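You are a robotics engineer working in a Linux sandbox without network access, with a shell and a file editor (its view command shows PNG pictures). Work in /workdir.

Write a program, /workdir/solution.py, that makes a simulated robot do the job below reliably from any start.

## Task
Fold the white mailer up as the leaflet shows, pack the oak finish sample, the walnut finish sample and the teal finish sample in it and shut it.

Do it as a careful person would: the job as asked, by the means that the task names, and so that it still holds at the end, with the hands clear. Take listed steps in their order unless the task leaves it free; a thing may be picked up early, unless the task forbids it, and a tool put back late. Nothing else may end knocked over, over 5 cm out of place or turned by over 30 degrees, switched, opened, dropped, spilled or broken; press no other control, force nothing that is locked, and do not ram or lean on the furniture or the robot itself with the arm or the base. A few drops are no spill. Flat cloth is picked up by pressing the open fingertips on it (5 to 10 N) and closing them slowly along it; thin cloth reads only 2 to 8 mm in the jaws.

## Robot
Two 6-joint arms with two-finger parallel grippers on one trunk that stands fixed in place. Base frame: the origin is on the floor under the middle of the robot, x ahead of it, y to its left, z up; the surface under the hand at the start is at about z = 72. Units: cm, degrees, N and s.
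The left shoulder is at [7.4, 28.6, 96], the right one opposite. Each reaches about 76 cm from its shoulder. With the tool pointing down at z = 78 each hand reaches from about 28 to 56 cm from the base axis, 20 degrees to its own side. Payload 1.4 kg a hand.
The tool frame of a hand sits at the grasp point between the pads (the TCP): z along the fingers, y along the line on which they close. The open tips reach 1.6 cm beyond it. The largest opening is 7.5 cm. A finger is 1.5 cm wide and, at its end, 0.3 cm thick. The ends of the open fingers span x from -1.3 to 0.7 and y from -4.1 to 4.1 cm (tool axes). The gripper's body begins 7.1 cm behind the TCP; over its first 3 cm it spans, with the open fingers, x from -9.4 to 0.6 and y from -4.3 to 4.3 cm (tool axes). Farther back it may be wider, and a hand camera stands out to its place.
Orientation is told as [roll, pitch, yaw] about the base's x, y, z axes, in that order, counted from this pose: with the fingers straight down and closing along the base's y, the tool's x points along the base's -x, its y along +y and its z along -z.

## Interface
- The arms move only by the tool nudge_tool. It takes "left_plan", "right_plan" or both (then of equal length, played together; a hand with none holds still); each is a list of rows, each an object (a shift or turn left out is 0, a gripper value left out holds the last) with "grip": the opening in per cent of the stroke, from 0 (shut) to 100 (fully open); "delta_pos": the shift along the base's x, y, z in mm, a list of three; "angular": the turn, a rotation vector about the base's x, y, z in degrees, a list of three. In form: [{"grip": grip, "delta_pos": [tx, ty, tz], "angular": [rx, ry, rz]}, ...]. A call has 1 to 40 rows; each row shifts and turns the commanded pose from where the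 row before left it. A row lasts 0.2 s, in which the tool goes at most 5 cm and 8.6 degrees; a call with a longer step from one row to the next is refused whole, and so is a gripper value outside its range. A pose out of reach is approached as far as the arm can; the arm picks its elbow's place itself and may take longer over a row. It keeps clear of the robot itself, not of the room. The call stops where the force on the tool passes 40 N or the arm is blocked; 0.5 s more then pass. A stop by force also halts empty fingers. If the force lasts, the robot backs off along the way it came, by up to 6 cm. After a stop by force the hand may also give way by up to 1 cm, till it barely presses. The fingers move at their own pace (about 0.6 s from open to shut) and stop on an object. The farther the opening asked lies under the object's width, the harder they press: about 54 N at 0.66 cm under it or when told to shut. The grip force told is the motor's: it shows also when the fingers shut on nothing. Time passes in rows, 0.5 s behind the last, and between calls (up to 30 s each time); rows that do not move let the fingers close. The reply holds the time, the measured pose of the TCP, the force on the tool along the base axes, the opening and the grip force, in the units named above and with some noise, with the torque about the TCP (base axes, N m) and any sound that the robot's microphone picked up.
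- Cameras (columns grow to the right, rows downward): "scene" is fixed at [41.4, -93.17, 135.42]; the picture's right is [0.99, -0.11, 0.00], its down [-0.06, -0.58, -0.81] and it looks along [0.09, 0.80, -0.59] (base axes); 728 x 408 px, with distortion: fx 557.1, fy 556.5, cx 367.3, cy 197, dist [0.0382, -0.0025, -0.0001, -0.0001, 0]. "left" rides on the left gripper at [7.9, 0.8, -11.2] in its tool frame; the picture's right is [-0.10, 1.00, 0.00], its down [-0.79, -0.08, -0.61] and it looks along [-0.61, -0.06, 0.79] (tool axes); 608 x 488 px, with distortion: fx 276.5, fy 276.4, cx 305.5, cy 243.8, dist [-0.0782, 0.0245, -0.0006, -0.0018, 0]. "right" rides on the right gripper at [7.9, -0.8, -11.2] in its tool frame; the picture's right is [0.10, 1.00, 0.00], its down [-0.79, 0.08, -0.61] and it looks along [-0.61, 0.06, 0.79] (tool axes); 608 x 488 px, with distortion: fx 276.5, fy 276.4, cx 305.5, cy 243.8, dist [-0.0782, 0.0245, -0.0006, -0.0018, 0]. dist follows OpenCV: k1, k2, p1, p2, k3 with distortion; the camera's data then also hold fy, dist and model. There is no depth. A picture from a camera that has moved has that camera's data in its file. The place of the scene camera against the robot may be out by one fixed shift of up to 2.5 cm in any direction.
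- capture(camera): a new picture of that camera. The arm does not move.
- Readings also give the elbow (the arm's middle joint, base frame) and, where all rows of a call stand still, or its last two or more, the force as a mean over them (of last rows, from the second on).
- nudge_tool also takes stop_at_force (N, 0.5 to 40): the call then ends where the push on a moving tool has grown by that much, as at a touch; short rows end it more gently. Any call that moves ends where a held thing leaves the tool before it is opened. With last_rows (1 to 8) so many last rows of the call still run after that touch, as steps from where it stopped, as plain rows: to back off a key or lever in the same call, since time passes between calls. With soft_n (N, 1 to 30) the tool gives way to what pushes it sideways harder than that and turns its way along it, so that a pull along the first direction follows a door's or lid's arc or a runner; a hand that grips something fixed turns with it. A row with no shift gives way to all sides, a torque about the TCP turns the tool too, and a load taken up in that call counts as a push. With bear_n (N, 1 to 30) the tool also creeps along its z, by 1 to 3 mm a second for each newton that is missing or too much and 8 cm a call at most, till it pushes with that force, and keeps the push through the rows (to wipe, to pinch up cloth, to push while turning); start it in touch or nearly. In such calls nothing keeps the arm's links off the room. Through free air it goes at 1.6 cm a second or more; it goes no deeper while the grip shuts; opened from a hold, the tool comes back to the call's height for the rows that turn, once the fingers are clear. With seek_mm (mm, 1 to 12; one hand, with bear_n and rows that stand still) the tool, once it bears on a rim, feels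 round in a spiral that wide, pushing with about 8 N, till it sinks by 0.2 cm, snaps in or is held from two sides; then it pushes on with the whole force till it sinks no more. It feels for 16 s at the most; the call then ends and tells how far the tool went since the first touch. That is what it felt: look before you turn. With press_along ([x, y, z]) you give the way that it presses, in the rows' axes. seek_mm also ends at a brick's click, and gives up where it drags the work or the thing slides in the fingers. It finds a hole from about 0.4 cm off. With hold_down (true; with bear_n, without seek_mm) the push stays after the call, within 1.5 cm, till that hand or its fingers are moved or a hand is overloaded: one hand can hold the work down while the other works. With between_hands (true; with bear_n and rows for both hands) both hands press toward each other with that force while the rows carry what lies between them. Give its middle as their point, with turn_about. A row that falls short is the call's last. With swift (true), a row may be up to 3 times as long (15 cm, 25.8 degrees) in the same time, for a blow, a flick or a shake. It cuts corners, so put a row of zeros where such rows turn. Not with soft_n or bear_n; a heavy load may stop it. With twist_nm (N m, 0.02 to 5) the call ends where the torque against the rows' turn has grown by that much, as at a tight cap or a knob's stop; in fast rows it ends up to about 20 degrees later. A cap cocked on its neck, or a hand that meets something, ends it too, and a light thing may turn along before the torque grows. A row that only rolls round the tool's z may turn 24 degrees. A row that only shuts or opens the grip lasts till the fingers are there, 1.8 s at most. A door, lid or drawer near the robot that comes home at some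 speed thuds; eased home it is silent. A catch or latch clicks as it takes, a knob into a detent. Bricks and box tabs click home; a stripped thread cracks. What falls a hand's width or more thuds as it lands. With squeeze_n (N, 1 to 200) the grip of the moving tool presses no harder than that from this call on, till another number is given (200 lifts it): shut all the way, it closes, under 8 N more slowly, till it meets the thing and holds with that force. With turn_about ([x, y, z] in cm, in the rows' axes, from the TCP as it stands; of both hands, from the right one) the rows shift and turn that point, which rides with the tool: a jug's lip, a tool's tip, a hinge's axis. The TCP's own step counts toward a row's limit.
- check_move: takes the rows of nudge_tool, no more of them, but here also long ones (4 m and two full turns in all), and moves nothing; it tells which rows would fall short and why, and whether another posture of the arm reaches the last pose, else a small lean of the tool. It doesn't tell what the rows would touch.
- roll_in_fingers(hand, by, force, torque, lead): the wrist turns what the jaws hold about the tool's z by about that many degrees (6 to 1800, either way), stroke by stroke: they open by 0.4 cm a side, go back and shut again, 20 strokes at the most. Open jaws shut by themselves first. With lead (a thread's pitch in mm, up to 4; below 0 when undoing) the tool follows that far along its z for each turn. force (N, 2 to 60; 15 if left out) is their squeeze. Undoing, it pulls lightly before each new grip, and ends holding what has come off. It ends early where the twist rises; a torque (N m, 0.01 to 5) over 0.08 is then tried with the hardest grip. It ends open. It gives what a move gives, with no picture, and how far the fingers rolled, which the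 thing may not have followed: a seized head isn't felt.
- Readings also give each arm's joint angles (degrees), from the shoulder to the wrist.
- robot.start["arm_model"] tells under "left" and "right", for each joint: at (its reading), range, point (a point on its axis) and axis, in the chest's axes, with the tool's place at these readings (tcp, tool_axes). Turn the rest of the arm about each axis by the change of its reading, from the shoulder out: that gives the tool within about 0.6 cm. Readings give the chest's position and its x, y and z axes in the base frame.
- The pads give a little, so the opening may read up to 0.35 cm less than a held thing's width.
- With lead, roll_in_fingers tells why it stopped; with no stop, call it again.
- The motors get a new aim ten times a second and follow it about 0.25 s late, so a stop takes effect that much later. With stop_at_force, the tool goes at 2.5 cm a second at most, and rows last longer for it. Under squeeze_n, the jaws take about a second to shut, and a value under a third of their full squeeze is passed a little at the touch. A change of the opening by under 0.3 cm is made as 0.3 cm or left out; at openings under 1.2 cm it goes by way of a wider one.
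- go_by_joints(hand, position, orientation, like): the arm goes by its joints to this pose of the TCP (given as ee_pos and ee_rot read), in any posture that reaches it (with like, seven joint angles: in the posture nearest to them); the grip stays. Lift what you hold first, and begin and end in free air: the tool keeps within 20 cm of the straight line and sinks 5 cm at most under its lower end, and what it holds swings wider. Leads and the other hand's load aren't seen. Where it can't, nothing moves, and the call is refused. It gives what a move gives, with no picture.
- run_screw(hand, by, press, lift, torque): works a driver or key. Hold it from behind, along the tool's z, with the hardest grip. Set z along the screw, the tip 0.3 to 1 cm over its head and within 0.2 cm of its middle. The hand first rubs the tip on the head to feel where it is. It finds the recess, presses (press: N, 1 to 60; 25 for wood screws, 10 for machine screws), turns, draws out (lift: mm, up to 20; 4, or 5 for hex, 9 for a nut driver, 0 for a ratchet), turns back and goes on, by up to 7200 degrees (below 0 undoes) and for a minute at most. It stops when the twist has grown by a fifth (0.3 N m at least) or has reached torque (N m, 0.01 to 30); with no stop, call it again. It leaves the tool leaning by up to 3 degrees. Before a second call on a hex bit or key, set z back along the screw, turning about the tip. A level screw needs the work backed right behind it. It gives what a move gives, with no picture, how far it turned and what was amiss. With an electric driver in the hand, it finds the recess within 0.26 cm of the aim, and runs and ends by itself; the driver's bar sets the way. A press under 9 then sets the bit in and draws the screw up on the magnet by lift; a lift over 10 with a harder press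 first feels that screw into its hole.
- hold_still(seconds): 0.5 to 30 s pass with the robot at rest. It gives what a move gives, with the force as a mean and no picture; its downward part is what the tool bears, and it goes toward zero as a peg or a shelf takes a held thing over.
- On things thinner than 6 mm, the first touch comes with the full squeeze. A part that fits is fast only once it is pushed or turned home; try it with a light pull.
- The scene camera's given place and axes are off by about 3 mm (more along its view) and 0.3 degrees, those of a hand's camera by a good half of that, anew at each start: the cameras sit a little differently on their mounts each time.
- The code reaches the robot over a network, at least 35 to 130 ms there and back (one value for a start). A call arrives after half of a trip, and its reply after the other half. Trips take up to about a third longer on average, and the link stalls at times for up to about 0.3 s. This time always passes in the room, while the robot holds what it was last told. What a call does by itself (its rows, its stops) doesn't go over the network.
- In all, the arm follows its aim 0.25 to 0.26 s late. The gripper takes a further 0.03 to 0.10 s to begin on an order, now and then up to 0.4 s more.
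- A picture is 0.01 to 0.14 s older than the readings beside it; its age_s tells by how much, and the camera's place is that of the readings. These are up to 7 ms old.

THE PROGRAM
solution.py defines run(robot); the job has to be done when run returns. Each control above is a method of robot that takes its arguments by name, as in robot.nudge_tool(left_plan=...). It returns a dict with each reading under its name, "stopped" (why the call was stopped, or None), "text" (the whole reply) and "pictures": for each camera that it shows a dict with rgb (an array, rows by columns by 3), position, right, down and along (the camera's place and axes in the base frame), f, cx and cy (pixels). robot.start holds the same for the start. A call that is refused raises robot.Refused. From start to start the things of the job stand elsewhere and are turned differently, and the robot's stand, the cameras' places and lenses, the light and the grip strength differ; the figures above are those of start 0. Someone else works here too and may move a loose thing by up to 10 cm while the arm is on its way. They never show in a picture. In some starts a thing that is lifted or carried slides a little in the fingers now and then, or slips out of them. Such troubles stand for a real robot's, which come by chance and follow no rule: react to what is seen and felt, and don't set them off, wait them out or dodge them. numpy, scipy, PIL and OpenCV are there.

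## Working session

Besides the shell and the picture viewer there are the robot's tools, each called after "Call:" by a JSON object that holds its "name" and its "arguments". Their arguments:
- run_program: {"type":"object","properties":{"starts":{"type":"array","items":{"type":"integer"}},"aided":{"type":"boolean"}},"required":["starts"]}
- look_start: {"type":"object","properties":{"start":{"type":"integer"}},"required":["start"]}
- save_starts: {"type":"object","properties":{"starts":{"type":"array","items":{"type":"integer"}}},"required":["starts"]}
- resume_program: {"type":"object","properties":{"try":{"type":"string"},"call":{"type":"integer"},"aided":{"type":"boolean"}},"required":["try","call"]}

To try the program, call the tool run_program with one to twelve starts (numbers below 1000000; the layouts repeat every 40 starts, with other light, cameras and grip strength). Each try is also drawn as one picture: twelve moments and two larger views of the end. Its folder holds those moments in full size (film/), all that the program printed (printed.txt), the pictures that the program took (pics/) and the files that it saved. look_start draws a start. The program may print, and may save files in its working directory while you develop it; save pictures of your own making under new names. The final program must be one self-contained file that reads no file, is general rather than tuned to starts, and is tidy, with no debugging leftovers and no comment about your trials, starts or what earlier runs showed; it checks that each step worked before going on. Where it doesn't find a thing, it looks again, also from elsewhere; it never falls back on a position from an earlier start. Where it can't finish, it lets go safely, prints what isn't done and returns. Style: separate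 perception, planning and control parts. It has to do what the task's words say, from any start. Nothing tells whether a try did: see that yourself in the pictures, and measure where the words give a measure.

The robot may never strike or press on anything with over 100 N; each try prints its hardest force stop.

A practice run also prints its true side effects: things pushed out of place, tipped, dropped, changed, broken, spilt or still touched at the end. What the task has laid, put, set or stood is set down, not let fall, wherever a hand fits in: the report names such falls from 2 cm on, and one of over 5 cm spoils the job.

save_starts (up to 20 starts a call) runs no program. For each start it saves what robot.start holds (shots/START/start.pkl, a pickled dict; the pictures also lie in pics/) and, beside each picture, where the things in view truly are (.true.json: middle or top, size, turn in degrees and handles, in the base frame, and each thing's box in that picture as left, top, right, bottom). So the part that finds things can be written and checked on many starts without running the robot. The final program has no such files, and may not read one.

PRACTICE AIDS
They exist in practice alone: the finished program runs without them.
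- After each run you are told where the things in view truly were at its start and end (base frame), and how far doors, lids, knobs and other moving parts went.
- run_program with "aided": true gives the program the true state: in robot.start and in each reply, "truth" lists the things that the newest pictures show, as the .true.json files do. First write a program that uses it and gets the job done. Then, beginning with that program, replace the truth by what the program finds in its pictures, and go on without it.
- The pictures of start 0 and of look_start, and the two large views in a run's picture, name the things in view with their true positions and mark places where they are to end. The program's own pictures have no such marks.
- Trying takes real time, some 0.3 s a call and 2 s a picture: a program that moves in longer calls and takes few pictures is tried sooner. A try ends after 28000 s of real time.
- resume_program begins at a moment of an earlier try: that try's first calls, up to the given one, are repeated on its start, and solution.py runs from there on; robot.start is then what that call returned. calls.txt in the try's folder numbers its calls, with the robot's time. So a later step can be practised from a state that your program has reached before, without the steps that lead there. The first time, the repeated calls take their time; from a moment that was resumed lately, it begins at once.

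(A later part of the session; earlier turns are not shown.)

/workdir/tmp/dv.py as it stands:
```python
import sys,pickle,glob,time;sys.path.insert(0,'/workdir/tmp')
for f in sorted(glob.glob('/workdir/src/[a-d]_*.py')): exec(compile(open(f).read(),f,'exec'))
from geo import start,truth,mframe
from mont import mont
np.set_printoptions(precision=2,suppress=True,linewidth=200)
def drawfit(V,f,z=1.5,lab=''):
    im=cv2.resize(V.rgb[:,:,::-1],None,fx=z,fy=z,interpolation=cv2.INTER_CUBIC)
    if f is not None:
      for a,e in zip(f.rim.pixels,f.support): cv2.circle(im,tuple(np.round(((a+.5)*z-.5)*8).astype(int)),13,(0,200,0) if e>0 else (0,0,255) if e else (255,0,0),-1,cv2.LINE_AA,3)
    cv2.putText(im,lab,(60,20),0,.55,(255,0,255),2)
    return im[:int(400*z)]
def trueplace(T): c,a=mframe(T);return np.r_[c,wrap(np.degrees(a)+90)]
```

```bash
cd /workdir && sed -n 286,555p src/f_job.py
```

```text
                           tip_at(vec(20, 0, 14), tilted(-82, 42, 15))]}, step=4.5)
        hands.move({LEFT: tip_at(vec(14, 0, 7.5), leaning(55, 5, -90))}, step=4.5)
        hands.swing(LEFT, arc, self.tracker.angles["back wall"] - 5, 140, push, (3, 6), 16)
        for force in (8, 14, 18, 22):
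            angle = arc.polar(hands.tip(LEFT), 0.3)[0]
            hands.move({LEFT: push(angle + 1).pressing(force * unit(vec(-0.35, 0, -1)))}, step=0.7, wait=2)
        hands.dwell(dwell)
        hands.move({LEFT: [push(a) for a in range(140, 75, -10)] + [tip_at(vec(13, 0, 8), leaning(45, 5, -90))]},
                   step=2.5)
        hands.move({RIGHT: [stop.shifted((-3, 0, 1.3)), self.front_view()]}, step=2.5, wait=1)
        self.folded({"back wall": 89, "left back ear": -18, "right back ear": -18}, 0.8, 3)
        self.see(RIGHT, loose={"back wall": 6, "front wall": 3, "lid": 2, "left back ear": 7, "right back ear": 7})

    # ---- holding and carrying

    def hold_front_wall(self):
        """The left hand takes the front wall, turns the mailer to face the robot and holds it down."""
        hands, lean = self.hands, self.tracker.angles["front wall"] - 90
        hands.move({RIGHT: tip_at(vec(32, -24, 94), tilted(), 7.5)}, frame=WORLD)
        over_lid = [tip_at(vec(16, 0, 26), tilted(-80, 20, 25)), tip_at(vec(-2, 0, 26), tilted(-85, 0, 25))]
        hands.move({LEFT: over_lid * int(hands.tip(LEFT)[0] > 5) + [tip_at(vec(-7, 8, 17), tilted(-90, -6, 22), 5)]})
        upright = tip_at(vec(-5.65, 5, 3.7), tilted(-90, 0, 25))
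        grip = upright.moved(about(front_wall_arc(5).centre, rot(Y, lean)))
        hands.move({LEFT: [grip.drawn_back(5).opened(5), grip.opened(5)]}, step=2.5)
        hands.move({LEFT: grip}, wait=3, squeeze_n=25)
        self.holder = LEFT
        points = np.vstack([footprint(self.tracker.angles), block((-2, 2), [-26.5], [0])])
        site = best_site(vec(39.5, 11), lambda xy: room(points, [(*xy, h) for h in (0, 15, 30)], self.board))
        self.carry(LEFT, upright, np.r_[site, 0])
        hands.move({LEFT: upright.moved(about(front_wall_arc(5).centre, rot(Y, -1))).pressing(-12 * Z)}, step=1)
        self.folded({"front wall": 89}, 1, 4)
        self.see(RIGHT, [overview(RIGHT)], loose={"back wall": 6, "front wall": 3, "lid": 2})
        self.require_place(site)

    def stands_at(self, site):
        x, y, heading = self.tracker.place
        return np.linalg.norm(site - (x, y)) < 3 and abs(wrap(heading)) < 10

    def require_place(self, site):
        if not self.stands_at(site):
            raise Trouble("the mailer has slipped in the fingers")

    def straddle(self, s, grip):
        """Brings the open jaws down on both sides of a side wall."""
        astride, height = grip.opened(3.5), apply(grip.pose, TIP)[2]
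        self.hands.move({s: [astride.drawn_back(2).shifted((-3, s * 4, 13 - height)),
                             astride.drawn_back(2).shifted((9 - height) * Z), astride]}, step=2.5)

    def hold_side_wall(self, s, grip):
        """Takes a locked side wall from above and holds the mailer down by it."""
        hands = self.hands
        self.straddle(s, grip)
        hands.move({s: grip}, wait=4, squeeze_n=30)
        hands.move({s: grip.pressing(-10 * Z)}, step=1, turn=3, wait=1)
        self.holder = s
        self.folded({})
        self.see(-s, [overview(-s)], loose={"lid": 2})
        if hands.opening(s) < 0.5:
            raise Trouble(f"the fingers have missed the {NAME[s]} wall")

    def carry(self, s, grip, end):
        """Slides the mailer to another place by a wall that the hand holds."""
        start = self.tracker.place
        places = [start + (end - start) * vec(min(1, 1.5 * t), min(1, 1.5 * t), t) for t in np.linspace(0, 1, 13)]
        self.hands.move({s: [grip.pressing(-1.5 * Z).moved(on_table(place)) for place in places]},
                        step=1.5, turn=5, wait=2, frame=WORLD)
        self.tracker.expect(end, 0.5, 2)

    def let_go(self, s):
        """Takes the load off a hand that holds a wall, opens it and lifts it off."""
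        hands = self.hands
        here = hands.stance(s)
        wide = here.opened(np.clip(hands.opening(s) + 2, 3, 7.5))
        hands.move({s: here}, step=1, turn=3, wait=1)
        hands.move({s: wide}, wait=2, squeeze_n=200)
        hands.move({s: wide.drawn_back(5).shifted(1.5 * Z)}, step=2.5)
        if self.holder == s:
            self.holder = None

    # ---- side walls

    def fold_ear(self, s, end, beyond):
        """Swings an ear in beyond square; `end` is 1 for the back wall's, -1 for the front wall's."""
        hands, back = self.hands, end > 0
        name = f"{NAME[s]} {'back' if back else 'front'} ear"
        wall = self.tracker.angles["back wall" if back else "front wall"]
        arc = Arc(vec(end * (5.65 + 2.8 * cos_sin(wall)[0]), s * 9.49, 2.8), s * Y, -end * X)
        offset = 0.25 if back else 0.7

        def push(a, behind=offset):
            if back:
                attitude = leaning(57, s * ramp(a, (-35, 0, 45, 90, 140), (78, 85, 92, 112, 132)), -s * 90)
                return tip_at(arc.point(a, ramp(a, (70, 150), (3.6, 4.5)), behind), attitude)
            return tip_at(arc.point(a, 4, behind), tilted(-s * 75, -10, s * 37))

        angle = self.tracker.angles[name]
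        start = push(angle, ramp(angle, (-30, 0), (2.7, 2.2)))
        hands.move({s: [start.shifted((-2, s * 6, 6)), start.shifted(4.5 * arc.along(min(angle, 0)) + 1.5 * Z), start]})
        hands.swing(s, arc, angle, beyond, push, (1.2, 3), 25, behind=offset)
        hands.dwell(4)
        hands.move({s: [tip_at(arc.point(a, 4, 0.9), push(max(a, 90)).pose[:3, :3]) for a in (125, 100, 75, 60)]
                    + [tip_at(vec(0, s * 18, 9), push(90).pose[:3, :3])]}, step=2.5)
        self.folded({name: 0.58 * beyond})

    def fold_ears(self, s):
        """An ear that rests short of square jams the side wall."""
        ears = {1: f"{NAME[s]} back ear", -1: f"{NAME[s]} front ear"}

        def due():
            return [end for end, ear in ears.items() if self.tracker.angles[ear] < 79]

        for beyond in (154, 159, 164):
            for end in due():
                self.fold_ear(s, end, beyond)
            self.see(s, [overview(s)], loose={"back wall": 2 if self.locked else 8, ears[1]: 10, ears[-1]: 10,
                                              "front wall": 2, "lid": 2, f"{NAME[s]} wing": 3})
            if not due():
                return
        raise Trouble(f"the {ears[due()[0]]} does not stay folded")

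    def square_walls(self):
        """The first side wall only locks while the front and the back wall both stand all but square."""
        hands, goal = self.hands, SQUARE
        for _ in range(3):
            front = about(front_wall_arc(5).centre, rot(Y, SQUARE - self.tracker.angles["front wall"]))
            hands.move({LEFT: hands.aimed(LEFT).moved(front)}, step=0.5, turn=2)
            self.clear_wing(RIGHT)
            self.nudge_back_wall(goal)
            self.folded({"front wall": SQUARE, "back wall": SQUARE})
            self.see(RIGHT, [overview(RIGHT)], loose={"back wall": 5, "front wall": 2, "lid": 1, "right wing": 2})
            short = SQUARE - self.tracker.angles["back wall"]
            if abs(short) < 2.2:
                return
            goal += np.clip(short, -4, 4)

    def nudge_back_wall(self, goal):
        """Pushes the back wall upright by the top of the lid; the crease's friction keeps it there."""
        hands, arc, corner = self.hands, back_wall_arc(-6.8), vec(0.65, 0, 1.6)

        def push(a):
            return spot_at(corner, arc.point(a, 20.5, 0.15), leaning(55, -84, 90))

        start = push(min(self.tracker.angles["back wall"], goal) - 6)
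        hands.move({RIGHT: [tip_at(vec(3, -18, 20), leaning(48, -95, 90)), start.shifted(-7 * Y), start]})
        hands.move({RIGHT: push(goal - 2.5)}, step=1, wait=1)
        short = goal - arc.polar(apply(hands.tool(RIGHT), corner), 0.15)[0]
        hands.move({RIGHT: push(goal - 2.5 + short)}, step=0.3, wait=1)
        hands.move({RIGHT: [push(goal - 5), push(goal - 5).shifted(-7 * Y), tip_at(vec(0, -18, 20), tilted(0, 0, -35))]},
                   step=2.5)

    def roll_side_wall(self, s):
        """Raises the side flap, rolls it over the ears and pinches it down inside."""
        hands, out = self.hands, s * Y
        arc, crown = Arc(vec(0, s * 9.83, 0.15), out, Z), Arc(vec(0, s * 9.5, 6.65), Z, -out)
        held = hands.aimed(-s)
        tilt, load = (12, 2) if self.locked else (15, -1)
        raised = held.moved(about(-9.83 * out, rot(X, s * tilt))).pressing(-load * Z)
        low = tilted(0, 0, s * 42)

        def under(a):
            attitude = tilted(0, -ramp(a, (30, 90), (0, 26)), s * ramp(a, (8, 50, 90), (42, 48, 30)))
            return tip_at(arc.point(a, ramp(a, (8, 60), (11.2, 10.8)), 0.4), attitude)

        hands.move({s: [tip_at(vec(0, s * 26, 9), tilted(0, 0, s * 38)), tip_at(vec(0, s * 25.5, 3), low)]})
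        hands.move({-s: [held.pressing(-2 * Z), raised], s: tip_at(vec(0, s * 25.5, 0.8), low)}, step=1.5, turn=3, wait=1)
        hands.move({s: tip_at(vec(0, s * 21, 0.8), low)}, step=2)
        hands.move({-s: [held.pressing(-2 * Z), held]}, step=1.2, turn=3, wait=1)
        hands.move({s: [under(a) for a in range(10, 91, 10)]}, step=2.5)
        for a, opening, force in ((20, 3, 2), (45, 5, 3), (70, 6.5, 3), (95, 6.5, 3)):
            target = tip_at(crown.point(a, 4.3, 0.4), tilted(0, -32, s * ramp(a, (0, 80), (30, 0))), opening, -out)
            hands.move({s: target.pressing(force * crown.normal(a))}, step=1.5)
        for y, z, opening, force in ((5.6, 5, 5.5, 3), (6.3, 3.6, 4.3, 3), (6.7, 2.2, 3.7, 4), (6.9, 1.1, 3.5, 4)):
            target = tip_at(vec(0.3, s * y, z), tilted(0, -33, 0), opening, -out)
            hands.move({s: target.pressing(1.5 * out - force * Z)}, step=1)
        self.folded({f"{NAME[s]} {name}": angle for name, angle in (
            ("outer wall", 90), ("wall top", 80), ("inner wall", 99), ("front ear", 90), ("back ear", 90))})
        self.pinch_wall(s, tip_at(vec(0.3, s * 9.4, 1.3), tilted(0, -33, 0)))

    def pinch_wall(self, s, pinch):
        """A hard pinch drives the inner wall's tabs over their slots; eased, it lets them drop in."""
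        hands = self.hands
        for _ in range(5):
            hands.move({s: pinch}, step=1, wait=4, squeeze_n=200)
            if hands.opening(s) < 1.1:
                break
            hands.move({s: pinch.opened(hands.opening(s) + 1)}, wait=1)
        hands.move({s: pinch}, wait=4, squeeze_n=4)
        hands.move({s: [pinch.opened(1.5)] * 3 + [palm(s, 1.5, 8.3)]}, step=1, turn=4, wait=1)

    def press_home(self, s):
        """Presses on the side wall's top till its tabs have clicked into the base."""
        hands = self.hands
        for forces in ((8, 16), (12, 22), (12, 22)):
            for force in forces:
                hands.move({s: palm(s, 0).pressing(-force * Z)}, step=0.7, turn=3, wait=3, squeeze_n=4)
            hands.move({s: palm(s, 0).pressing(-4 * Z)}, step=1, turn=3, wait=1)
            if hands.clicks >= 2:
                self.locked.add(s)
                self.folded({"front wall": 90, "back wall": 90})
                return
            pinch = tip_at(vec(0.3, s * 9.4, 1.3), tilted(0, -33, 0))
            hands.move({s: [palm(s, 2.4, 8.3), pinch.opened(2.4)]}, step=1, turn=4, wait=1)
            self.pinch_wall(s, pinch)
        raise Trouble(f"the {NAME[s]} wall does not click home")

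    def clear_wing(self, s):
        """Pushes a wing that leans forward out of the side flap's way."""
        angles, poke = self.tracker.angles, tip_at(vec(2.5, s * 13, 12.3), leaning(42, s * 125, -s * 90))
        if angles[f"{NAME[s]} wing"] + angles["back wall"] + angles["lid"] > 91:
            self.hands.move({s: [poke.shifted((-3, s * 3, 2)), poke]})
            self.hands.move({s: poke.shifted(3.2 * X).pressing(1.5 * X)}, step=1.5, wait=1)
            self.hands.move({s: [poke, poke.shifted((-2, s * 6, 0))]}, step=2)
            self.folded({"back wall": 89 if self.locked else 80})

    def lock_wall(self, s):
        """Rolls a side wall over and locks it. The right hand is left holding the mailer by its right wall."""
        hands = self.hands
        if self.tracker.angles[f"{NAME[s]} outer wall"] < 80:
            hands.clicks = 0
            self.roll_side_wall(s)
        else:
            self.straddle(s, palm(s, 0, 8.3))
        self.press_home(s)
        if s == RIGHT:
            grip = hands.stance(s).opened(0)
            hands.move({s: grip}, step=1, turn=3, wait=3, squeeze_n=30)
            hands.move({s: grip.pressing(-12 * Z)}, step=0.8, turn=3, wait=1)
        self.let_go(LEFT)
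        self.holder = RIGHT
        self.see(LEFT, [overview(LEFT)], loose={"lid": 2, "left wing": 3})

    def move_to_middle(self):
        """The right hand takes the mailer to where both arms reach it well, and holds it there."""
        hands = self.hands
        if not self.holder:
            self.hold_side_wall(RIGHT, palm(RIGHT, 0, 7.6))
        grip = hands.aimed(RIGHT).pressing(0)
        low = np.vstack([footprint(self.tracker.angles), block((-6, 6), [-12], [0])])
        edges, grips = outline(self.tracker.angles), [self.grips(name) for name in SAMPLES if name not in self.packed]

        def room_at(xy):
            points = apply(on_table((*xy, 0)), edges)
            return min([room(low, [(*xy, 0)], self.board)]
                       + [hand_room(best_grip(ways, points), points) - 0.9 for ways in grips if ways])

        self.site = site = best_site(vec(41.5, 7), room_at)
        if not self.stands_at(site):
            self.carry(RIGHT, grip, np.r_[site, 0])
            hands.move({RIGHT: grip.pressing(-12 * Z)}, step=0.8, turn=3, wait=1)
            self.folded({}, 1, 3)
            self.see(LEFT, [overview(LEFT)], loose={"lid": 2, "left wing": 3})
            self.require_place(site)

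    def keep_in_place(self):
        """Takes the open mailer back to its place if it has been moved."""
        if not self.stands_at(self.site) and self.tracker.angles["right wing"] < 30:
            self.move_to_middle()
            self.ready_to_pack()

    # ---- lid flaps

    def fold_wing(self, s):
        wing = f"{NAME[s]} wing"
        for _ in range(3):
            if self.tracker.angles[wing] < 82:
                self.swing_wing(s)
                self.folded({wing: 90})
                self.see(s, [overview(s)], loose={"lid": 3, wing: 10})
        self.require(wing, 82)
```

```bash
cd /workdir && sed -n 205,317p src/c_perception.py; cat src/e_plan.py; cat tmp/sp.py tmp/ed.py; rm -f z.png; python tmp/sp.py 94_60:47 94_60:50 94_55:30 94_55:31 94_55:32 94_55:33
```

```text
        self.state[:3] = place
        self.covariance[:3, :3] += np.diag(vec(shift, shift, turn) ** 2)

    def joints_of(self, s, view, near):
        """Joint angles at a picture, with the sag under the arm's weight."""
        joints = self.arms[s].solve(view.read_pose @ inverse(self.mounts[s]), near)
        return joints + self.arms[s].sag(joints)

    def camera(self, s, joints, error):
        return self.arms[s].true_tool(joints, error) @ self.mounts[s] @ small_move(error[12:])

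    def search(self, view, camera, angles, shift, turn):
        """Likely places of the mailer within `shift` and `turn` of where it is thought to be."""
        poses = np.array(list(panel_poses(angles).values()))
        eye = inverse(on_table(self.place)) @ camera
        aloft = pose(rot(X, 180), (8, 0, 45))
        if max(angles.values()) > 15:
            aloft = eye.copy()
            ahead = unit(vec(2, 0, 4) - eye[:3, 3])
            across = unit(np.cross(ahead, eye[:3, 1] + 0.01))
            aloft[:3, :3] = np.c_[-across, np.cross(across, ahead), ahead]
        seen = inverse(aloft) @ poses
        rim = predict_rim(view, seen)
        depth = placed(seen, rim.panels, rim.points)[:, 2:]
        step = rim.normals * view.focal / depth
        outer = view.rays(rim.pixels + step)
        free = np.flatnonzero(np.isinf(cast(seen, outer)[0]))[::2]
        probes = np.vstack([apply(aloft, (rays * depth)[free]) for rays in (view.rays(rim.pixels - step), outer)])
        card = cv2.GaussianBlur((2 * view.card - 1) * view.clear, (0, 0), 3)
        grid = np.arange(-shift, shift + 0.1, max(1, shift / 16))
        shifts = np.stack(np.meshgrid(grid, grid, [0]), -1).reshape(-1, 3)
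        found, back = [], inverse(camera)
        for heading in self.place[2] + np.arange(-turn, turn + 0.1, max(4, turn / 30)):
            points = apply(back @ on_table((*self.place[:2], heading)), probes)
            values = view.read(card, view.pixels(points + (shifts @ back[:3, :3].T)[:, None]))
            inside, outside = np.split(values, 2, axis=1)
            scores = np.minimum(inside, -outside).sum(1) + 0.25 * (inside - outside).sum(1)
            found.append((scores.max(), np.r_[self.place[:2] + shifts[scores.argmax(), :2], heading]))
        return [place for _, place in sorted(found, key=lambda entry: -entry[0])]

    def scan(self, view, base, angles, name, choices):
        """The angle of one crease that the picture bears out best."""
        scores = [merit(rim_support(view, predict_rim(view, base @ np.array(list(
            panel_poses({**angles, name: choice}).values()))), 3)) for choice in choices]
        return float(choices[np.argmax(np.convolve(np.pad(scores, 1, "edge"), (1, 3, 1), "valid"))])

    def fit(self, s, view, joints, place, angles, loose):
        """Fits the model to a picture, beginning at `place` and `angles`; `loose` gives the
        spread of the creases that may be off. Returns None if too little is in view."""
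        own, count = np.r_[0:3, self.SLOT[s]], len(self.state)
        prior = np.r_[self.state, np.zeros(9), [angles[name] for name in loose]]
        covariance = np.diag(np.r_[np.zeros(count), self.SCATTER, list(loose.values())] ** 2)
        covariance[:count, :count] = self.covariance
        information = np.linalg.inv(covariance)
        active = np.r_[own, count:len(prior)]

        def base_at(v):
            camera = self.camera(s, joints, v[self.SLOT[s]]) @ small_move(v[count:count + 6])
            return inverse(camera) @ on_table(v) @ small_move(np.r_[0, 0, v[count + 6:count + 9], 0])

        def folds_at(v):
            return np.array(list(panel_poses({**angles, **dict(zip(loose, v[count + 9:]))}).values()))

        value, spread = np.r_[place, prior[3:]], covariance
        for shrink in (1, 0.6, 0.35, 0.2, 0.1, 0.05):
            base, folds = base_at(value), folds_at(value)
            rim = predict_rim(view, base @ folds)
            if len(rim.pixels) < 12:
                return None
            J = np.zeros((len(rim.pixels), len(prior)))
            for i in active:
                nudged = value + 0.01 * (np.arange(len(prior)) == i)
                poses = base_at(nudged) @ folds if i < count + 9 else base @ folds_at(nudged)
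                J[:, i] = ((view.pixels(placed(poses, rim.panels, rim.points)) - rim.pixels) * rim.normals).sum(1) * 100
            doubt = np.clip(np.sqrt(((J @ covariance) * J).sum(1)), 0, 22) * shrink
            radius = int(2 * doubt.max() + 5)
            drop, card, clear = view.card_ends(rim, radius)
            strength = np.minimum(drop, 0.2) * card * (drop >= np.roll(drop, 1, 1)) * (drop > np.roll(drop, -1, 1))
            strength[:, [0, -1]] = 0
            noise = np.hypot(0.7, 0.06 * view.focal[0] / placed(base @ folds, rim.panels, rim.points)[:, 2])
            step, rows = np.zeros(len(prior)), np.arange(len(J))
            for narrow in (1, 0.8, 0.6, 0.45):
                width = np.hypot(1.5 * noise, 1.5 * narrow * doubt)
                off = np.arange(-radius, radius + 1) - (J @ step)[:, None]
                pick = np.clip((strength * np.exp(-0.5 * (off / width[:, None]) ** 2)).argmax(1), 1, 2 * radius - 1)
                before, peak, after = (drop[rows, pick + k] for k in (-1, 0, 1))
                miss = pick - radius + np.clip(0.5 * (before - after) / np.minimum(before - 2 * peak + after, -1e-6), -1, 1)
                weight = (strength[rows, pick] > 0.05) * clear / (1 + ((miss - J @ step) / width) ** 2) ** 2
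                weight /= (2 * noise) ** 2 + (0.7 * narrow * doubt) ** 2
                spread = np.linalg.inv(information + J.T @ (J * weight[:, None]))
                step = spread @ (J.T @ (weight * miss) + information @ (prior - value))
            value = value + step
        rim = predict_rim(view, base_at(value) @ folds_at(value))
        support = rim_support(view, rim, 1)
        return Fit(value[:count], spread[:count, :count], {**angles, **dict(zip(loose, value[count + 9:]))},
                   rim, support, base_at(value))

    def accept(self, fit):
        self.state, self.covariance, self.angles = fit[:3]


class Fit(namedtuple("Fit", "state covariance angles rim support base")):
    def share(self, *names):
        """How much of the predicted rim (of these panels) the picture shows."""
        chosen = [i for i, name in enumerate(PANELS) if name in names or not names]
        support = self.support[np.isin(self.rim.panels, chosen)]
        return (support > 0).sum() / (abs(support).sum() + 2)

    @property
    def score(self):
        return self.support.sum()


# ---------------------------------------------------------------- planning

ramp = np.interp
ATTEMPTS = 4
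AJAR = [{"lid": lid, "tuck": tuck} for lid, tuck in ((82, 95), (70, 100), (52, 57), (32, 60))]
TUCKED = 117       # angle at which the tuck flap passes behind the front wall
SQUARE = 88.3      # angle of the front and the back wall that leaves a side wall most room


class Arc(namedtuple("Arc", "centre out up")):
    """The circle on which a flap turns: it points along `out` when flat, along `up` at 90 degrees."""

    def along(self, angle):
        c, s = cos_sin(angle)
        return c * self.out + s * self.up

    def normal(self, angle):
        return self.along(angle + 90)

    def point(self, angle, radius, behind=0):
        return self.centre + radius * self.along(angle) - behind * self.normal(angle)

    def polar(self, point, behind=0):
        out, up = (point - self.centre) @ self.out, (point - self.centre) @ self.up
        radius = np.hypot(out, up)
        return wrap(np.degrees(np.arctan2(up, out) + behind / radius) - 100) + 100, radius


LID = Arc(vec(5.65, 0, 6.65), Z, -X)


def front_wall_arc(y):
    return Arc(vec(-5.65, y, 0.15), -X, Z)


def back_wall_arc(y):
    return Arc(vec(5.65, y, 0.15), X, Z)


def outline(angles):
    """Points along the edges of all panels."""
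    poses = panel_poses(angles)
    return np.vstack([apply(poses[name], panel.rim[::6, :3]) for name, panel in PANELS.items()])


def footprint(angles):
    """Points of the mailer's outline that are low enough to meet the sample board."""
    points = outline(angles)
    return points[points[:, 2] < 3.5]


def room(points, places, samples):
    """Least distance between points of the mailer, at any of these places, and the sample board."""
    points = np.vstack([apply(on_table(place), points) for place in places])
    gaps = [np.linalg.norm(np.maximum(abs(apply(inverse(on_table(sample)), points))[:, :2] - SAMPLE[:2] / 2, 0),
                           axis=1).min() for sample in samples]
    return min(gaps) - 2.4


def best_site(wish, room_at):
    """The spot nearest to `wish` that leaves room enough, else the one that leaves most."""
    spots = [vec(x, y) for x in np.arange(-3, 3.1, 1.5) for y in np.arange(0, 26, 1.0)]
    spots.sort(key=lambda spot: np.hypot(1.5 * spot[0], spot[1]))
    rooms = []
    for spot in spots:
        rooms.append(room_at(wish + spot))
        if rooms[-1] > 1:
            return wish + spot
    return wish + spots[np.argmax(rooms - 0.05 * np.linalg.norm(spots, axis=1))]


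def plan_stroke(place, goal, samples):
    """Where one two-handed stroke should take the flat blank on its way to `goal`."""
    points = footprint({name: 0 for name in PANELS})
    rest = wrap(goal[2] - place[2] + 60) - 60
    heading = place[2] + rest / np.ceil(abs(rest) / 66 + 1e-6)

    def room_on_the_way(xy):
        return room(points, np.linspace(place, (*xy, heading), 8)[1:], samples)

    if abs(place[0] - goal[0]) < 6.5 and abs(place[1] - goal[1] - 4) < 13:
        site = best_site(goal[:2], room_on_the_way)
        if room_on_the_way(site) > 1 and site[1] < max(place[1], goal[1]) + 12:
            return np.r_[site, heading]
    site = best_site(goal[:2], lambda xy: room(points, np.linspace((*xy, place[2]), (*xy, heading), 6), samples))
    return np.r_[site, place[2]]


Grip = namedtuple("Grip", "site draw")
SAMPLE_GRIP = tip_at(vec(0, 0, 0.65), tilted(0, -35, 0), 7.4)


def sample_grips(arm, error, sample, height):
    """The ways in which an arm can take a sample by its long sides, the best first: the frame
    of the grip, and the shift by which the sample has first to be drawn nearer."""
    heading = wrap(sample[2] - 45, 180) + 45
    across = rot(Z, heading) @ Y
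    way = across * np.sign(across[:2] @ (arm.points[0, :2] - sample[:2]))
    grips = []
    for distance in (0, 4, 7, 10, 13):
        for yaw in (heading, heading - 180):
            site = pose(p=distance * way + height * Z) @ on_table((*sample[:2], yaw))
            goal = site @ SAMPLE_GRIP.pose
            if arm.reach(pose(p=-(0.3 + 0.15 * distance) * way) @ goal, arm.zero, error) is not None:
                grips.append(Grip(site, distance * way))
    return grips


def hand_room(grip, points):
    """Least distance between the hand, with its camera, and these points."""
    local = apply(inverse(grip.site @ SAMPLE_GRIP.pose), points)
    return min(np.linalg.norm(local - np.clip(local, low, high), axis=1).min() for low, high in (
        ((-6.5, -5, -6.3), (0.7, 5, 1.6)), ((-9.6, -5, -28), (0.7, 5, -6.3)), ((0, -3, -14), (10, 3, -9.5))))


def best_grip(grips, points):
    if not grips:
        raise Trouble("a sample lies out of reach")
    return max(grips, key=lambda grip: min(hand_room(grip, points), 2))


def doubts(angles, locked):
    """After a mishap: the creases to measure anew, and other ways in which the mailer may be folded."""
    if len(locked) == 2:
        return {"lid": 8, "tuck": 7}, AJAR + [{"lid": 0}, {"lid": 90, "tuck": 90}]
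    if min(angles["front wall"], angles["back wall"]) < 45:
        shapes = ((0, 0, 0), (12, 0, 0), (0, 63, 10), (0, 63, 83), (0, 80, 83))
        return ({"base": 5, "back wall": 8, "front wall": 7, "lid": 3},
                [dict(zip(("base", "back wall", "front wall"), shape)) for shape in shapes])
    side = NAME[LEFT if locked else RIGHT]
    flap = [f"{side} {part}" for part in ("outer wall", "wall top", "inner wall")]
    loose = {"back wall": 8, "front wall": 7, "lid": 3, **dict.fromkeys([*flap, f"{side} front ear", f"{side} back ear"], 7)}
    return loose, [dict(zip(flap, curl)) for curl in ((0, 0, 0), (45, 0, 0), (45, 15, 25), (50, 45, 62), (90, 80, 99))]


def level_hand(s, swing, lean=65):
    """Lying nearly level, from the side and by `swing` from the front."""
    return rot(Z, s * swing) @ tilted(0, 0, s * lean)


def palm(s, opening, height=7.4):
    """Astride a side wall and leaning to the front, so that the gripper's body bears on its top."""
    return spot_at(vec(0.6, 0, -7.1), vec(-3.8, s * 9.35, height), tilted(0, -47, 0), opening)


def finger_on(point, side, lean, opening):
    """The left jaws close along x and lean to the front; `point` is the lowest corner of the finger on that side."""
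    attitude = rot(Y, -lean) @ tilted(-90, 0, 20)
    return spot_at(TIP + vec(0.65, np.sign(side * attitude[0, 1]) * opening / 2, 0), point, attitude, opening)


def astride(lid, fold):
    """The jaws across the fold between the lid and the tuck flap, with a fingertip on the flap."""
    flap = Arc(LID.point(lid, 11), LID.along(lid), LID.normal(lid))
    return finger_on(flap.point(fold, 4.3, 0.15), -1, max(10, lid - 25), ramp(fold, (80, 110), (6, 4.5)))


def on_lid(lid, force, lean=0, opening=7):
    return finger_on(LID.point(lid, 7.4, 0.15), 1, lean, opening).pressing(force * LID.normal(lid))


BESIDE = tip_at(vec(-2, -17, 9.5), tilted(30, -27, -12))
PACKING_VIEW = tip_at(vec(-5, 17, 17), tilted(-28, -3, 16), 7.5)


def overview(s):
    return tip_at(vec(-7, s * 12, 19), tilted(-s * 15, -3, s * 10), 7.5)


import sys,pickle,cv2,numpy as np,glob
# sp.py RUN_START:idx ... -> z.png
ims=[]
for a in sys.argv[1:]:
    r,i=a.split(':');r,s=r.split('_');P=pickle.load(open(f'/workdir/runs/{int(r):03d}_start{s}/pics.pkl','rb'))
    im=cv2.imdecode(P[int(i)]['png'],1)[...,::-1].copy();cv2.putText(im,a,(5,20),0,.6,(0,0,255),2);ims.append(im)
n=min(len(ims),3 if len(ims)!=4 else 2)
while len(ims)%n: ims.append(0*ims[0])
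cv2.imwrite('/workdir/z.png',np.vstack([np.hstack(ims[i:i+n]) for i in range(0,len(ims),n)]))
def sub(f,a,b,n=1):
    f='/workdir/src/'+f if '/' not in f else f
    s=open(f).read(); assert s.count(a)>=1,(f,a[:60]); assert n!=1 or s.count(a)==1,('many',a[:60]); open(f,'w').write(s.replace(a,b))
def cut(f,a,b,new):
    f='/workdir/src/'+f if '/' not in f else f
    s=open(f).read(); assert s.count(a)==1,(s.count(a),a); i=s.index(a); j=s.index(b,i) if b else len(s); open(f,'w').write(s[:i]+new+s[j:])
C,D,P,J,G='c_perception.py','d_control.py','e_plan.py','f_job.py','g_run.py'
```

View /workdir/z.png

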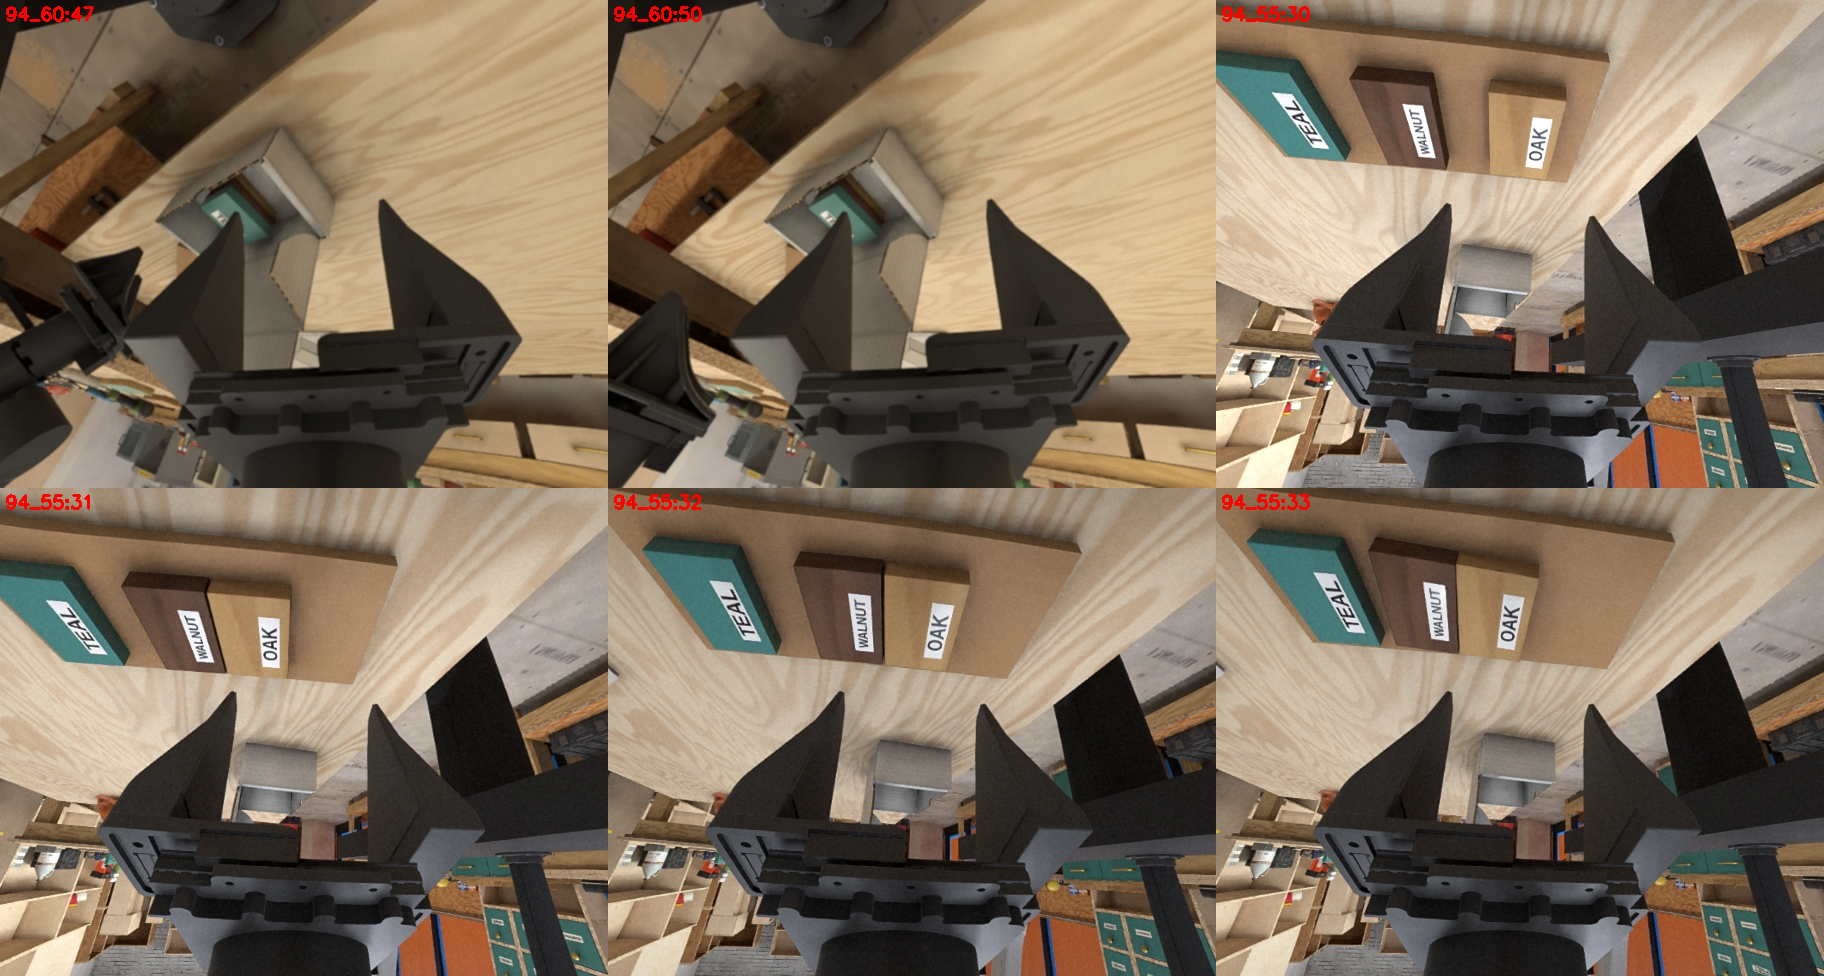

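```bash
cd /workdir && sed -n 1,204p src/c_perception.py; sed -n 268,286p src/f_job.py
```

```text
# ---------------------------------------------------------------- perception

class View:
    """A picture without lens distortion, with maps of what tells card from plywood."""

    def __init__(self, picture):
        self.focal = vec(picture["f"], picture.get("fy", picture["f"]))
        self.centre = vec(picture["cx"], picture["cy"])
        lens = np.array([[self.focal[0], 0, self.centre[0]], [0, self.focal[1], self.centre[1]], Z])
        self.rgb = cv2.undistort(np.asarray(picture["rgb"]), lens, np.array(picture.get("dist", np.zeros(5)), float))
        axes = np.c_[picture["right"], picture["down"], picture["along"]]
        self.read_pose = pose(Rotation.from_matrix(axes).as_matrix(), picture["position"])
        self.log = np.log(cv2.GaussianBlur(self.rgb.astype(np.float32), (0, 0), 0.6) + 8)
        self.blue = self.log[..., 2] - self.log[..., 0]
        self.light = np.ascontiguousarray(self.log[..., 1])
        bright = np.percentile(self.light, 90)
        dark = cv2.morphologyEx((self.light < bright - 1.3).astype(np.uint8), cv2.MORPH_OPEN, np.ones((7, 7)))
        self.clear = 1 - cv2.dilate(dark, np.ones((7, 7))).astype(np.float32)
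        self.free = np.ones_like(self.clear)
        self.wood = np.percentile(self.blue[self.light > bright - 0.55], 25)
        self.card = np.clip((self.blue - self.wood - 0.05) / 0.07, 0, 1)

    def hide(self, points):
        """Leaves out what a convex body, given in the camera's frame, covers."""
        ahead = points[points[:, 2] > 1]
        if len(ahead) > 2:
            hull = cv2.convexHull(np.round(self.pixels(ahead)).astype(np.int32))
            cv2.fillConvexPoly(self.free, hull, 0)
            cv2.polylines(self.free, [hull], True, 0, 9)
            self.clear *= self.free

    def pixels(self, points):
        return points[..., :2] / np.maximum(points[..., 2:], 0.1) * self.focal + self.centre

    def rays(self, pixels):
        return np.c_[(pixels - self.centre) / self.focal, np.ones(len(pixels))]

    @staticmethod
    def read(image, pixels):
        return cv2.remap(image, pixels.astype(np.float32), None, cv2.INTER_LINEAR)

    def profiles(self, image, pixels, normals, radius):
        """Values of a map on a line through each pixel, averaged a little sideways."""
        line = pixels[:, None] + np.arange(-radius, radius + 1)[:, None] * normals[:, None]
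        side = (normals[:, ::-1] * (1, -1))[:, None]
        return sum(self.read(image, line + k * side) for k in (-1.5, 0, 1.5)) / 3

    def card_ends(self, rim, radius):
        """How surely the card ends at each step along the normals of a predicted rim."""
        blue, light, card, clear = (self.profiles(image, rim.pixels, rim.normals, radius + 4)
                                    for image in (self.blue, self.light, self.card, self.clear))

        def at(values, k):
            return values[:, 4 + k:values.shape[1] - 4 + k]

        warmer = sum(w * (at(blue, -k) - at(blue, k)) for k, w in ((1, 0.4), (2, 0.35), (3, 0.25)))
        darker = at(light, -1) - at(light, 1)
        step = np.where(rim.cut[:, None], darker, abs(darker)) * np.clip(warmer / 0.04, 0, 1)
        clear = at(clear, 0) > 0.99
        return np.maximum(warmer + 0.3 * step, 0), np.maximum(at(card, -2), at(card, -4)) * clear, clear[:, radius]


def evenly_light(view, points):
    """Whether there is no dark gap at these points, as far as the hands leave them in view."""
    pixels = view.pixels(points)[None]
    light = view.read(view.light, pixels)[view.read(view.free, pixels) > 0.99]
    return len(light) > len(points) / 4 and np.ptp(np.percentile(light, (4, 90))) < 0.6


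def sample_name(colour):
    """The sample that has this colour (logarithmic, against its white label), if any."""
    red, green, blue = colour
    if max(red, green) - min(red, blue) > 0.25:
        return "teal" if green > red + 0.2 else "walnut" if green < -0.75 else "oak"
    return None


def sample_at(view, top):
    pixels = view.pixels(apply(top, block(np.linspace(-2.8, 2.8, 29), np.linspace(-2, 2, 21), [0])))[None]
    colours = view.read(view.log, pixels)[0]
    return sample_name(np.median(colours, axis=0) - np.percentile(colours, 93, axis=0))


def find_samples(view, plane, span):
    """The samples whose tops lie in a plane (its pose in the camera's frame), within `span` of
    its origin. They are found by their white labels and told apart by their colours."""
    def disc(size):
        return cv2.getStructuringElement(cv2.MORPH_ELLIPSE, (size, size))

    def colours(centre, axes, alongs, acrosses):
        spots = centre + np.array([(a, b) for a in alongs for b in acrosses]) @ axes
        return view.read(view.log, view.pixels(apply(plane, np.c_[spots, np.zeros(len(spots))]))[None])[0]

    scale = 8
    grid = np.arange(-span, span, 1 / scale)
    spots = np.stack(np.meshgrid(grid, grid, [0]), -1)[:, :, 0]
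    white = view.read(view.log, view.pixels(apply(plane, spots))).min(2)
    white = cv2.morphologyEx(white, cv2.MORPH_CLOSE, disc(7))
    excess = cv2.morphologyEx(white, cv2.MORPH_TOPHAT, disc(23))
    _, patches, stats, _ = cv2.connectedComponentsWithStats((excess > 0.36).astype(np.uint8))
    found = {}
    for i in np.flatnonzero(abs(stats[:, 4] / scale ** 2 - 11) < 6):
        patch = patches == i
        points = spots[patch & (white > np.percentile(white[patch], 75) - 0.33)][:, :2]
        centre = points.mean(0)
        variances, axes = np.linalg.eigh(np.cov(points.T))
        axes = axes.T[::-1]
        if (abs(np.sqrt(12 * variances[::-1]) - LABEL) > (0.75, 0.5)).any():
            continue
        alongs = np.linspace(-3.2, 3.2, 9)
        own = np.median(colours(centre, axes, (-3.4, -3.1, 3.1, 3.4), (-0.5, 0, 0.5)), axis=0)
        unlike = [abs(colours(centre, axes, alongs, k * vec(1.9, 2.4, 2.9, 3.3)) - own).mean() for k in (1, -1)]
        name = sample_name(own - np.percentile(colours(centre, axes, alongs / 1.5, (-0.5, 0, 0.5)), 85, axis=0))
        if name and min(unlike) < 0.15:
            centre = centre + axes[1] * LABEL_OFFSET * np.sign(unlike[1] - unlike[0])
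            found[name] = np.r_[centre, np.degrees(np.arctan2(axes[0, 1], axes[0, 0]))]
    return found


Rim = namedtuple("Rim", "panels points pixels normals cut")


def cast(poses, rays):
    """Depth at which each camera ray meets the mailer, and whether that spot is white."""
    depth, white = np.full(len(rays), np.inf), np.zeros(len(rays), bool)
    for panel, T in zip(PANELS.values(), poses):
        normals = panel.normals @ T[:3, :3].T
        slope = rays @ normals.T + 1e-9
        reach = (panel.offsets + normals @ T[:3, 3]) / slope
        entry = np.where(slope < 0, reach, -np.inf)
        near = entry.max(1)
        hit = (near < np.where(slope > 0, reach, np.inf).min(1)) & (near > 0) & (near < depth)
        depth[hit], white[hit] = near[hit], panel.white[entry[hit].argmax(1)]
    return depth, white


def placed(poses, panels, points):
    return np.einsum("nij,nj->ni", poses[panels, :3, :3], points) + poses[panels, :3, 3]


def predict_rim(view, poses):
    """Points at which white card should border on a cut edge or on what lies behind.
    `poses` are the panels' in the camera's frame; the normals point away from the white."""
    rim = np.vstack([panel.rim for panel in PANELS.values()])
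    panels = np.concatenate([[i] * len(panel.rim) for i, panel in enumerate(PANELS.values())])
    points = placed(poses, panels, rim[:, :3])
    pixels = view.pixels(points)
    along = view.pixels(placed(poses, panels, rim[:, :3] + 0.7 * rim[:, 3:])) - pixels
    spacing = np.linalg.norm(along, axis=1)
    keep = (points[:, 2] > 4) & (spacing > 1.5) & (abs(pixels - view.centre) < view.centre - 8).all(1)
    panels, rim, points, pixels = panels[keep], rim[keep], points[keep], pixels[keep]
    normals = (along[keep] / spacing[keep, None])[:, ::-1] * (1, -1)
    offsets = vec(-2.5, -0.4, 0.4, 1.8)[:, None, None]
    hit, white = (a.reshape(4, -1) for a in cast(poses, view.rays((pixels + offsets * normals).reshape(-1, 2))))
    flip = white[2]
    border = np.where(flip, white[3] & ~white[1] & ~white[0], white[0] & white[1] & ~white[3])
    keep = border & (np.minimum(hit[1], hit[2]) > points[:, 2] - 0.35)
    cut = np.isfinite(np.where(flip, hit[0], hit[3]))
    normals[flip] *= -1
    eye, spots = inverse(poses[0])[:3, 3], apply(inverse(poses[0]), points)
    behind = eye + (spots - eye) * (eye[2] / np.maximum(eye[2] - spots[:, 2], 1e-3))[:, None]
    foot = (spots[:, 2] < 0.4) & (poses[panels, :3, 2] @ poses[0, :3, 2] < 0.5)
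    keep &= cut | ((np.linalg.norm(behind, axis=1) < 45) & ~foot)
    return Rim(panels[keep], rim[keep, :3], pixels[keep], normals[keep], cut[keep])


def rim_support(view, rim, tolerance):
    """For each rim point: 1 if the picture shows it, -1 if not, 0 if it is hidden."""
    if not len(rim.pixels):
        return np.zeros(0)
    drop, card, clear = view.card_ends(rim, tolerance)
    return np.where((drop * card).max(1) > 0.055, 1, -1) * clear


def merit(support):
    """A rim point that is missing says more than one that is there, which it may be by chance."""
    return (support > 0).sum() - 2.5 * (support < 0).sum()


class Tracker:
    """Keeps the mailer's place and crease angles and both arms' errors, as a Kalman
    filter fed by fits of the mailer's model to the hand cameras' pictures."""

    SCATTER = vec(0.08, 0.08, 0.08, 0.15, 0.15, 0.15, 0.05, 0.3, 0.3)   # of camera and base, per picture
    SLOT = {LEFT: np.arange(3, 21), RIGHT: np.arange(21, 39)}

    def __init__(self, start):
        chest = np.array(start["chest position"], float)
        self.arms = {s: Arm(start["arm_model"][name], chest) for s, name in NAME.items()}
        self.mounts = {s: inverse(self.arms[s].tool) @ View(start["pictures"][name]).read_pose
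                       for s, name in NAME.items()}
        self.state = np.r_[40, 12, 0, Arm.ERROR, Arm.ERROR]
        self.covariance = np.diag(np.r_[0, 0, 0, Arm.SPREAD, Arm.SPREAD] ** 2)
        self.angles = dict.fromkeys(PANELS, 0.0)

    @property
    def place(self):
        return self.state[:3].copy()

    def error(self, s):
        return self.state[self.SLOT[s]]

    def expect(self, place, shift, turn):
        """The mailer should now be at `place`, give or take so much."""

    def crease_back_wall(self, dwell):
        """The right hand stops the mailer at the foot of its front wall while the left bears on the back wall."""
        hands, arc = self.hands, back_wall_arc(0)

        def push(a):
            return tip_at(arc.point(a, ramp(a, (60, 100), (6.8, 5.8)), 0.4), leaning(ramp(a, (60, 140), (55, 25)), 5, -90))

        stop = tip_at(vec(-6.2, 0, 0.7), leaning(58, 170, 90))
        hands.move({RIGHT: [self.front_view(), stop.shifted((-5, 0, 4)), stop.shifted((-2.3, 0, 0.3))]})
        hands.move({RIGHT: stop}, step=1.5)
        if self.holder:
            hold = hands.aimed(LEFT).pressing(0)
            hands.move({LEFT: [hold, hold.shifted((1, 0, 3)), hold.shifted((3, 0, 12))]}, step=2.5)
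            self.holder = None
        if hands.tip(LEFT)[0] < 9:
            hands.move({LEFT: [tip_at(vec(-2, 6, 26), tilted(-70, 5, 20))] * int(hands.tip(LEFT)[0] < 0)
                        + [tip_at(vec(6, 0, 26), tilted(-80, 15, 22)), tip_at(vec(21, 0, 25), tilted(-80, 25, 25)),
                           tip_at(vec(20, 0, 14), tilted(-82, 42, 15))]}, step=4.5)
```

```bash
cd /workdir && cat lg.sh; cat tmp/t5.py; cat tmp/t1.py; W=170 ./lg.sh 94_55 | grep -n -i "step\|trouble\|recover" | head -40
```

```text
#!/bin/bash
# lg.sh RUN_START [from step] [to step]
d=$(ls -d /workdir/runs/$(printf %03d ${1%%_*})_start${1##*_} ); awk -v a=${2:-0} -v b=${3:-99} '/^== /{s=$2} s>=a&&s<=b' $d/log.txt | cut -c1-${W:-230}
exec(open('/workdir/tmp/t1.py').read())
def relook(run,i,loose=None,others=None,verbose=True):
    P,tr=load(run);p=P[i];p['angles'].setdefault('base',0.);V,cam=setup(tr,p)
    E=Eyes(None,tr,None);E.picture=lambda s:(V,p['joints'],cam)
    fit0=tr.fit
    def fit(s,v,j,place,angles,loose):
        f=fit0(s,v,j,place,angles,loose)
        if verbose and f: print('   from',{short(k):round(angles[k]) for k in loose},'->',{short(k):round(f.angles[k]) for k in loose},'%.2f %d'%(f.share(),f.score))
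        return f
    tr.fit=fit
    a,kw=p['args'];kw=dict(kw)
    if others is not None: a=();kw['others']=others
    f=E.look(p['s'],loose or p['loose'],*a,**kw)
    print(run,i,'FAILED' if not f else {short(k):'%.0f/%.0f'%(tr.angles[k],p['true_angles'].get(k,np.nan)) for k in loose or p['loose']});return P,tr,V,f
def short(n): return n if ' ' not in n else ''.join(w[0] for w in n.split())
if __name__=='__main__':
    relook((87,0),17)
    for i in (29,30): relook((87,11),i,{'back wall':8,'right back ear':10,'right front ear':10,'front wall':2,'lid':2,'right wing':3})
    for r,i in (((87,28),22),((87,28),23),((87,33),18),((87,33),19)): relook(r,i,{'base':8,'front wall':3},[{'base':12,'front wall':0}])
exec(open('/workdir/tmp/dv.py').read())
def load(run):
    d=glob.glob('/workdir/runs/%03d_start%s'%run)[0]
    P=pickle.load(open(d+'/pics.pkl','rb'));ck=pickle.load(open(d+'/ck.pkl','rb'))
    tr=Tracker.__new__(Tracker);tr.__dict__.update(ck[0]['tr']);M=ck[0]['model']
    tr.arms={s:Arm(M['arm_model'][n],np.array(M['chest position'],float)) for s,n in NAME.items()}
    return P,tr
def setup(tr,p):
    V=View(dict(p['pic'],rgb=cv2.imdecode(p['png'],1)));tr.state=p['state'].copy();tr.covariance=p['cov'].copy();tr.angles=dict(p['angles'])
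    cam=tr.camera(p['s'],p['joints'],tr.error(p['s']))
    for h,(T,o) in p['tools'].items():
        for sh in hand_shapes(o): V.hide(apply(inverse(cam)@T,sh))
    return V,cam
295:!! TROUBLE the oak sample could not be picked up
296:== 17 RECOVER call 284
360:!! TROUBLE the oak sample could not be picked up
361:== 17 RECOVER call 345
414:!! TROUBLE the walnut sample was not found
415:== 19 RECOVER call 393
441:!! TROUBLE the walnut sample was not found
442:== 19 RECOVER call 416
```

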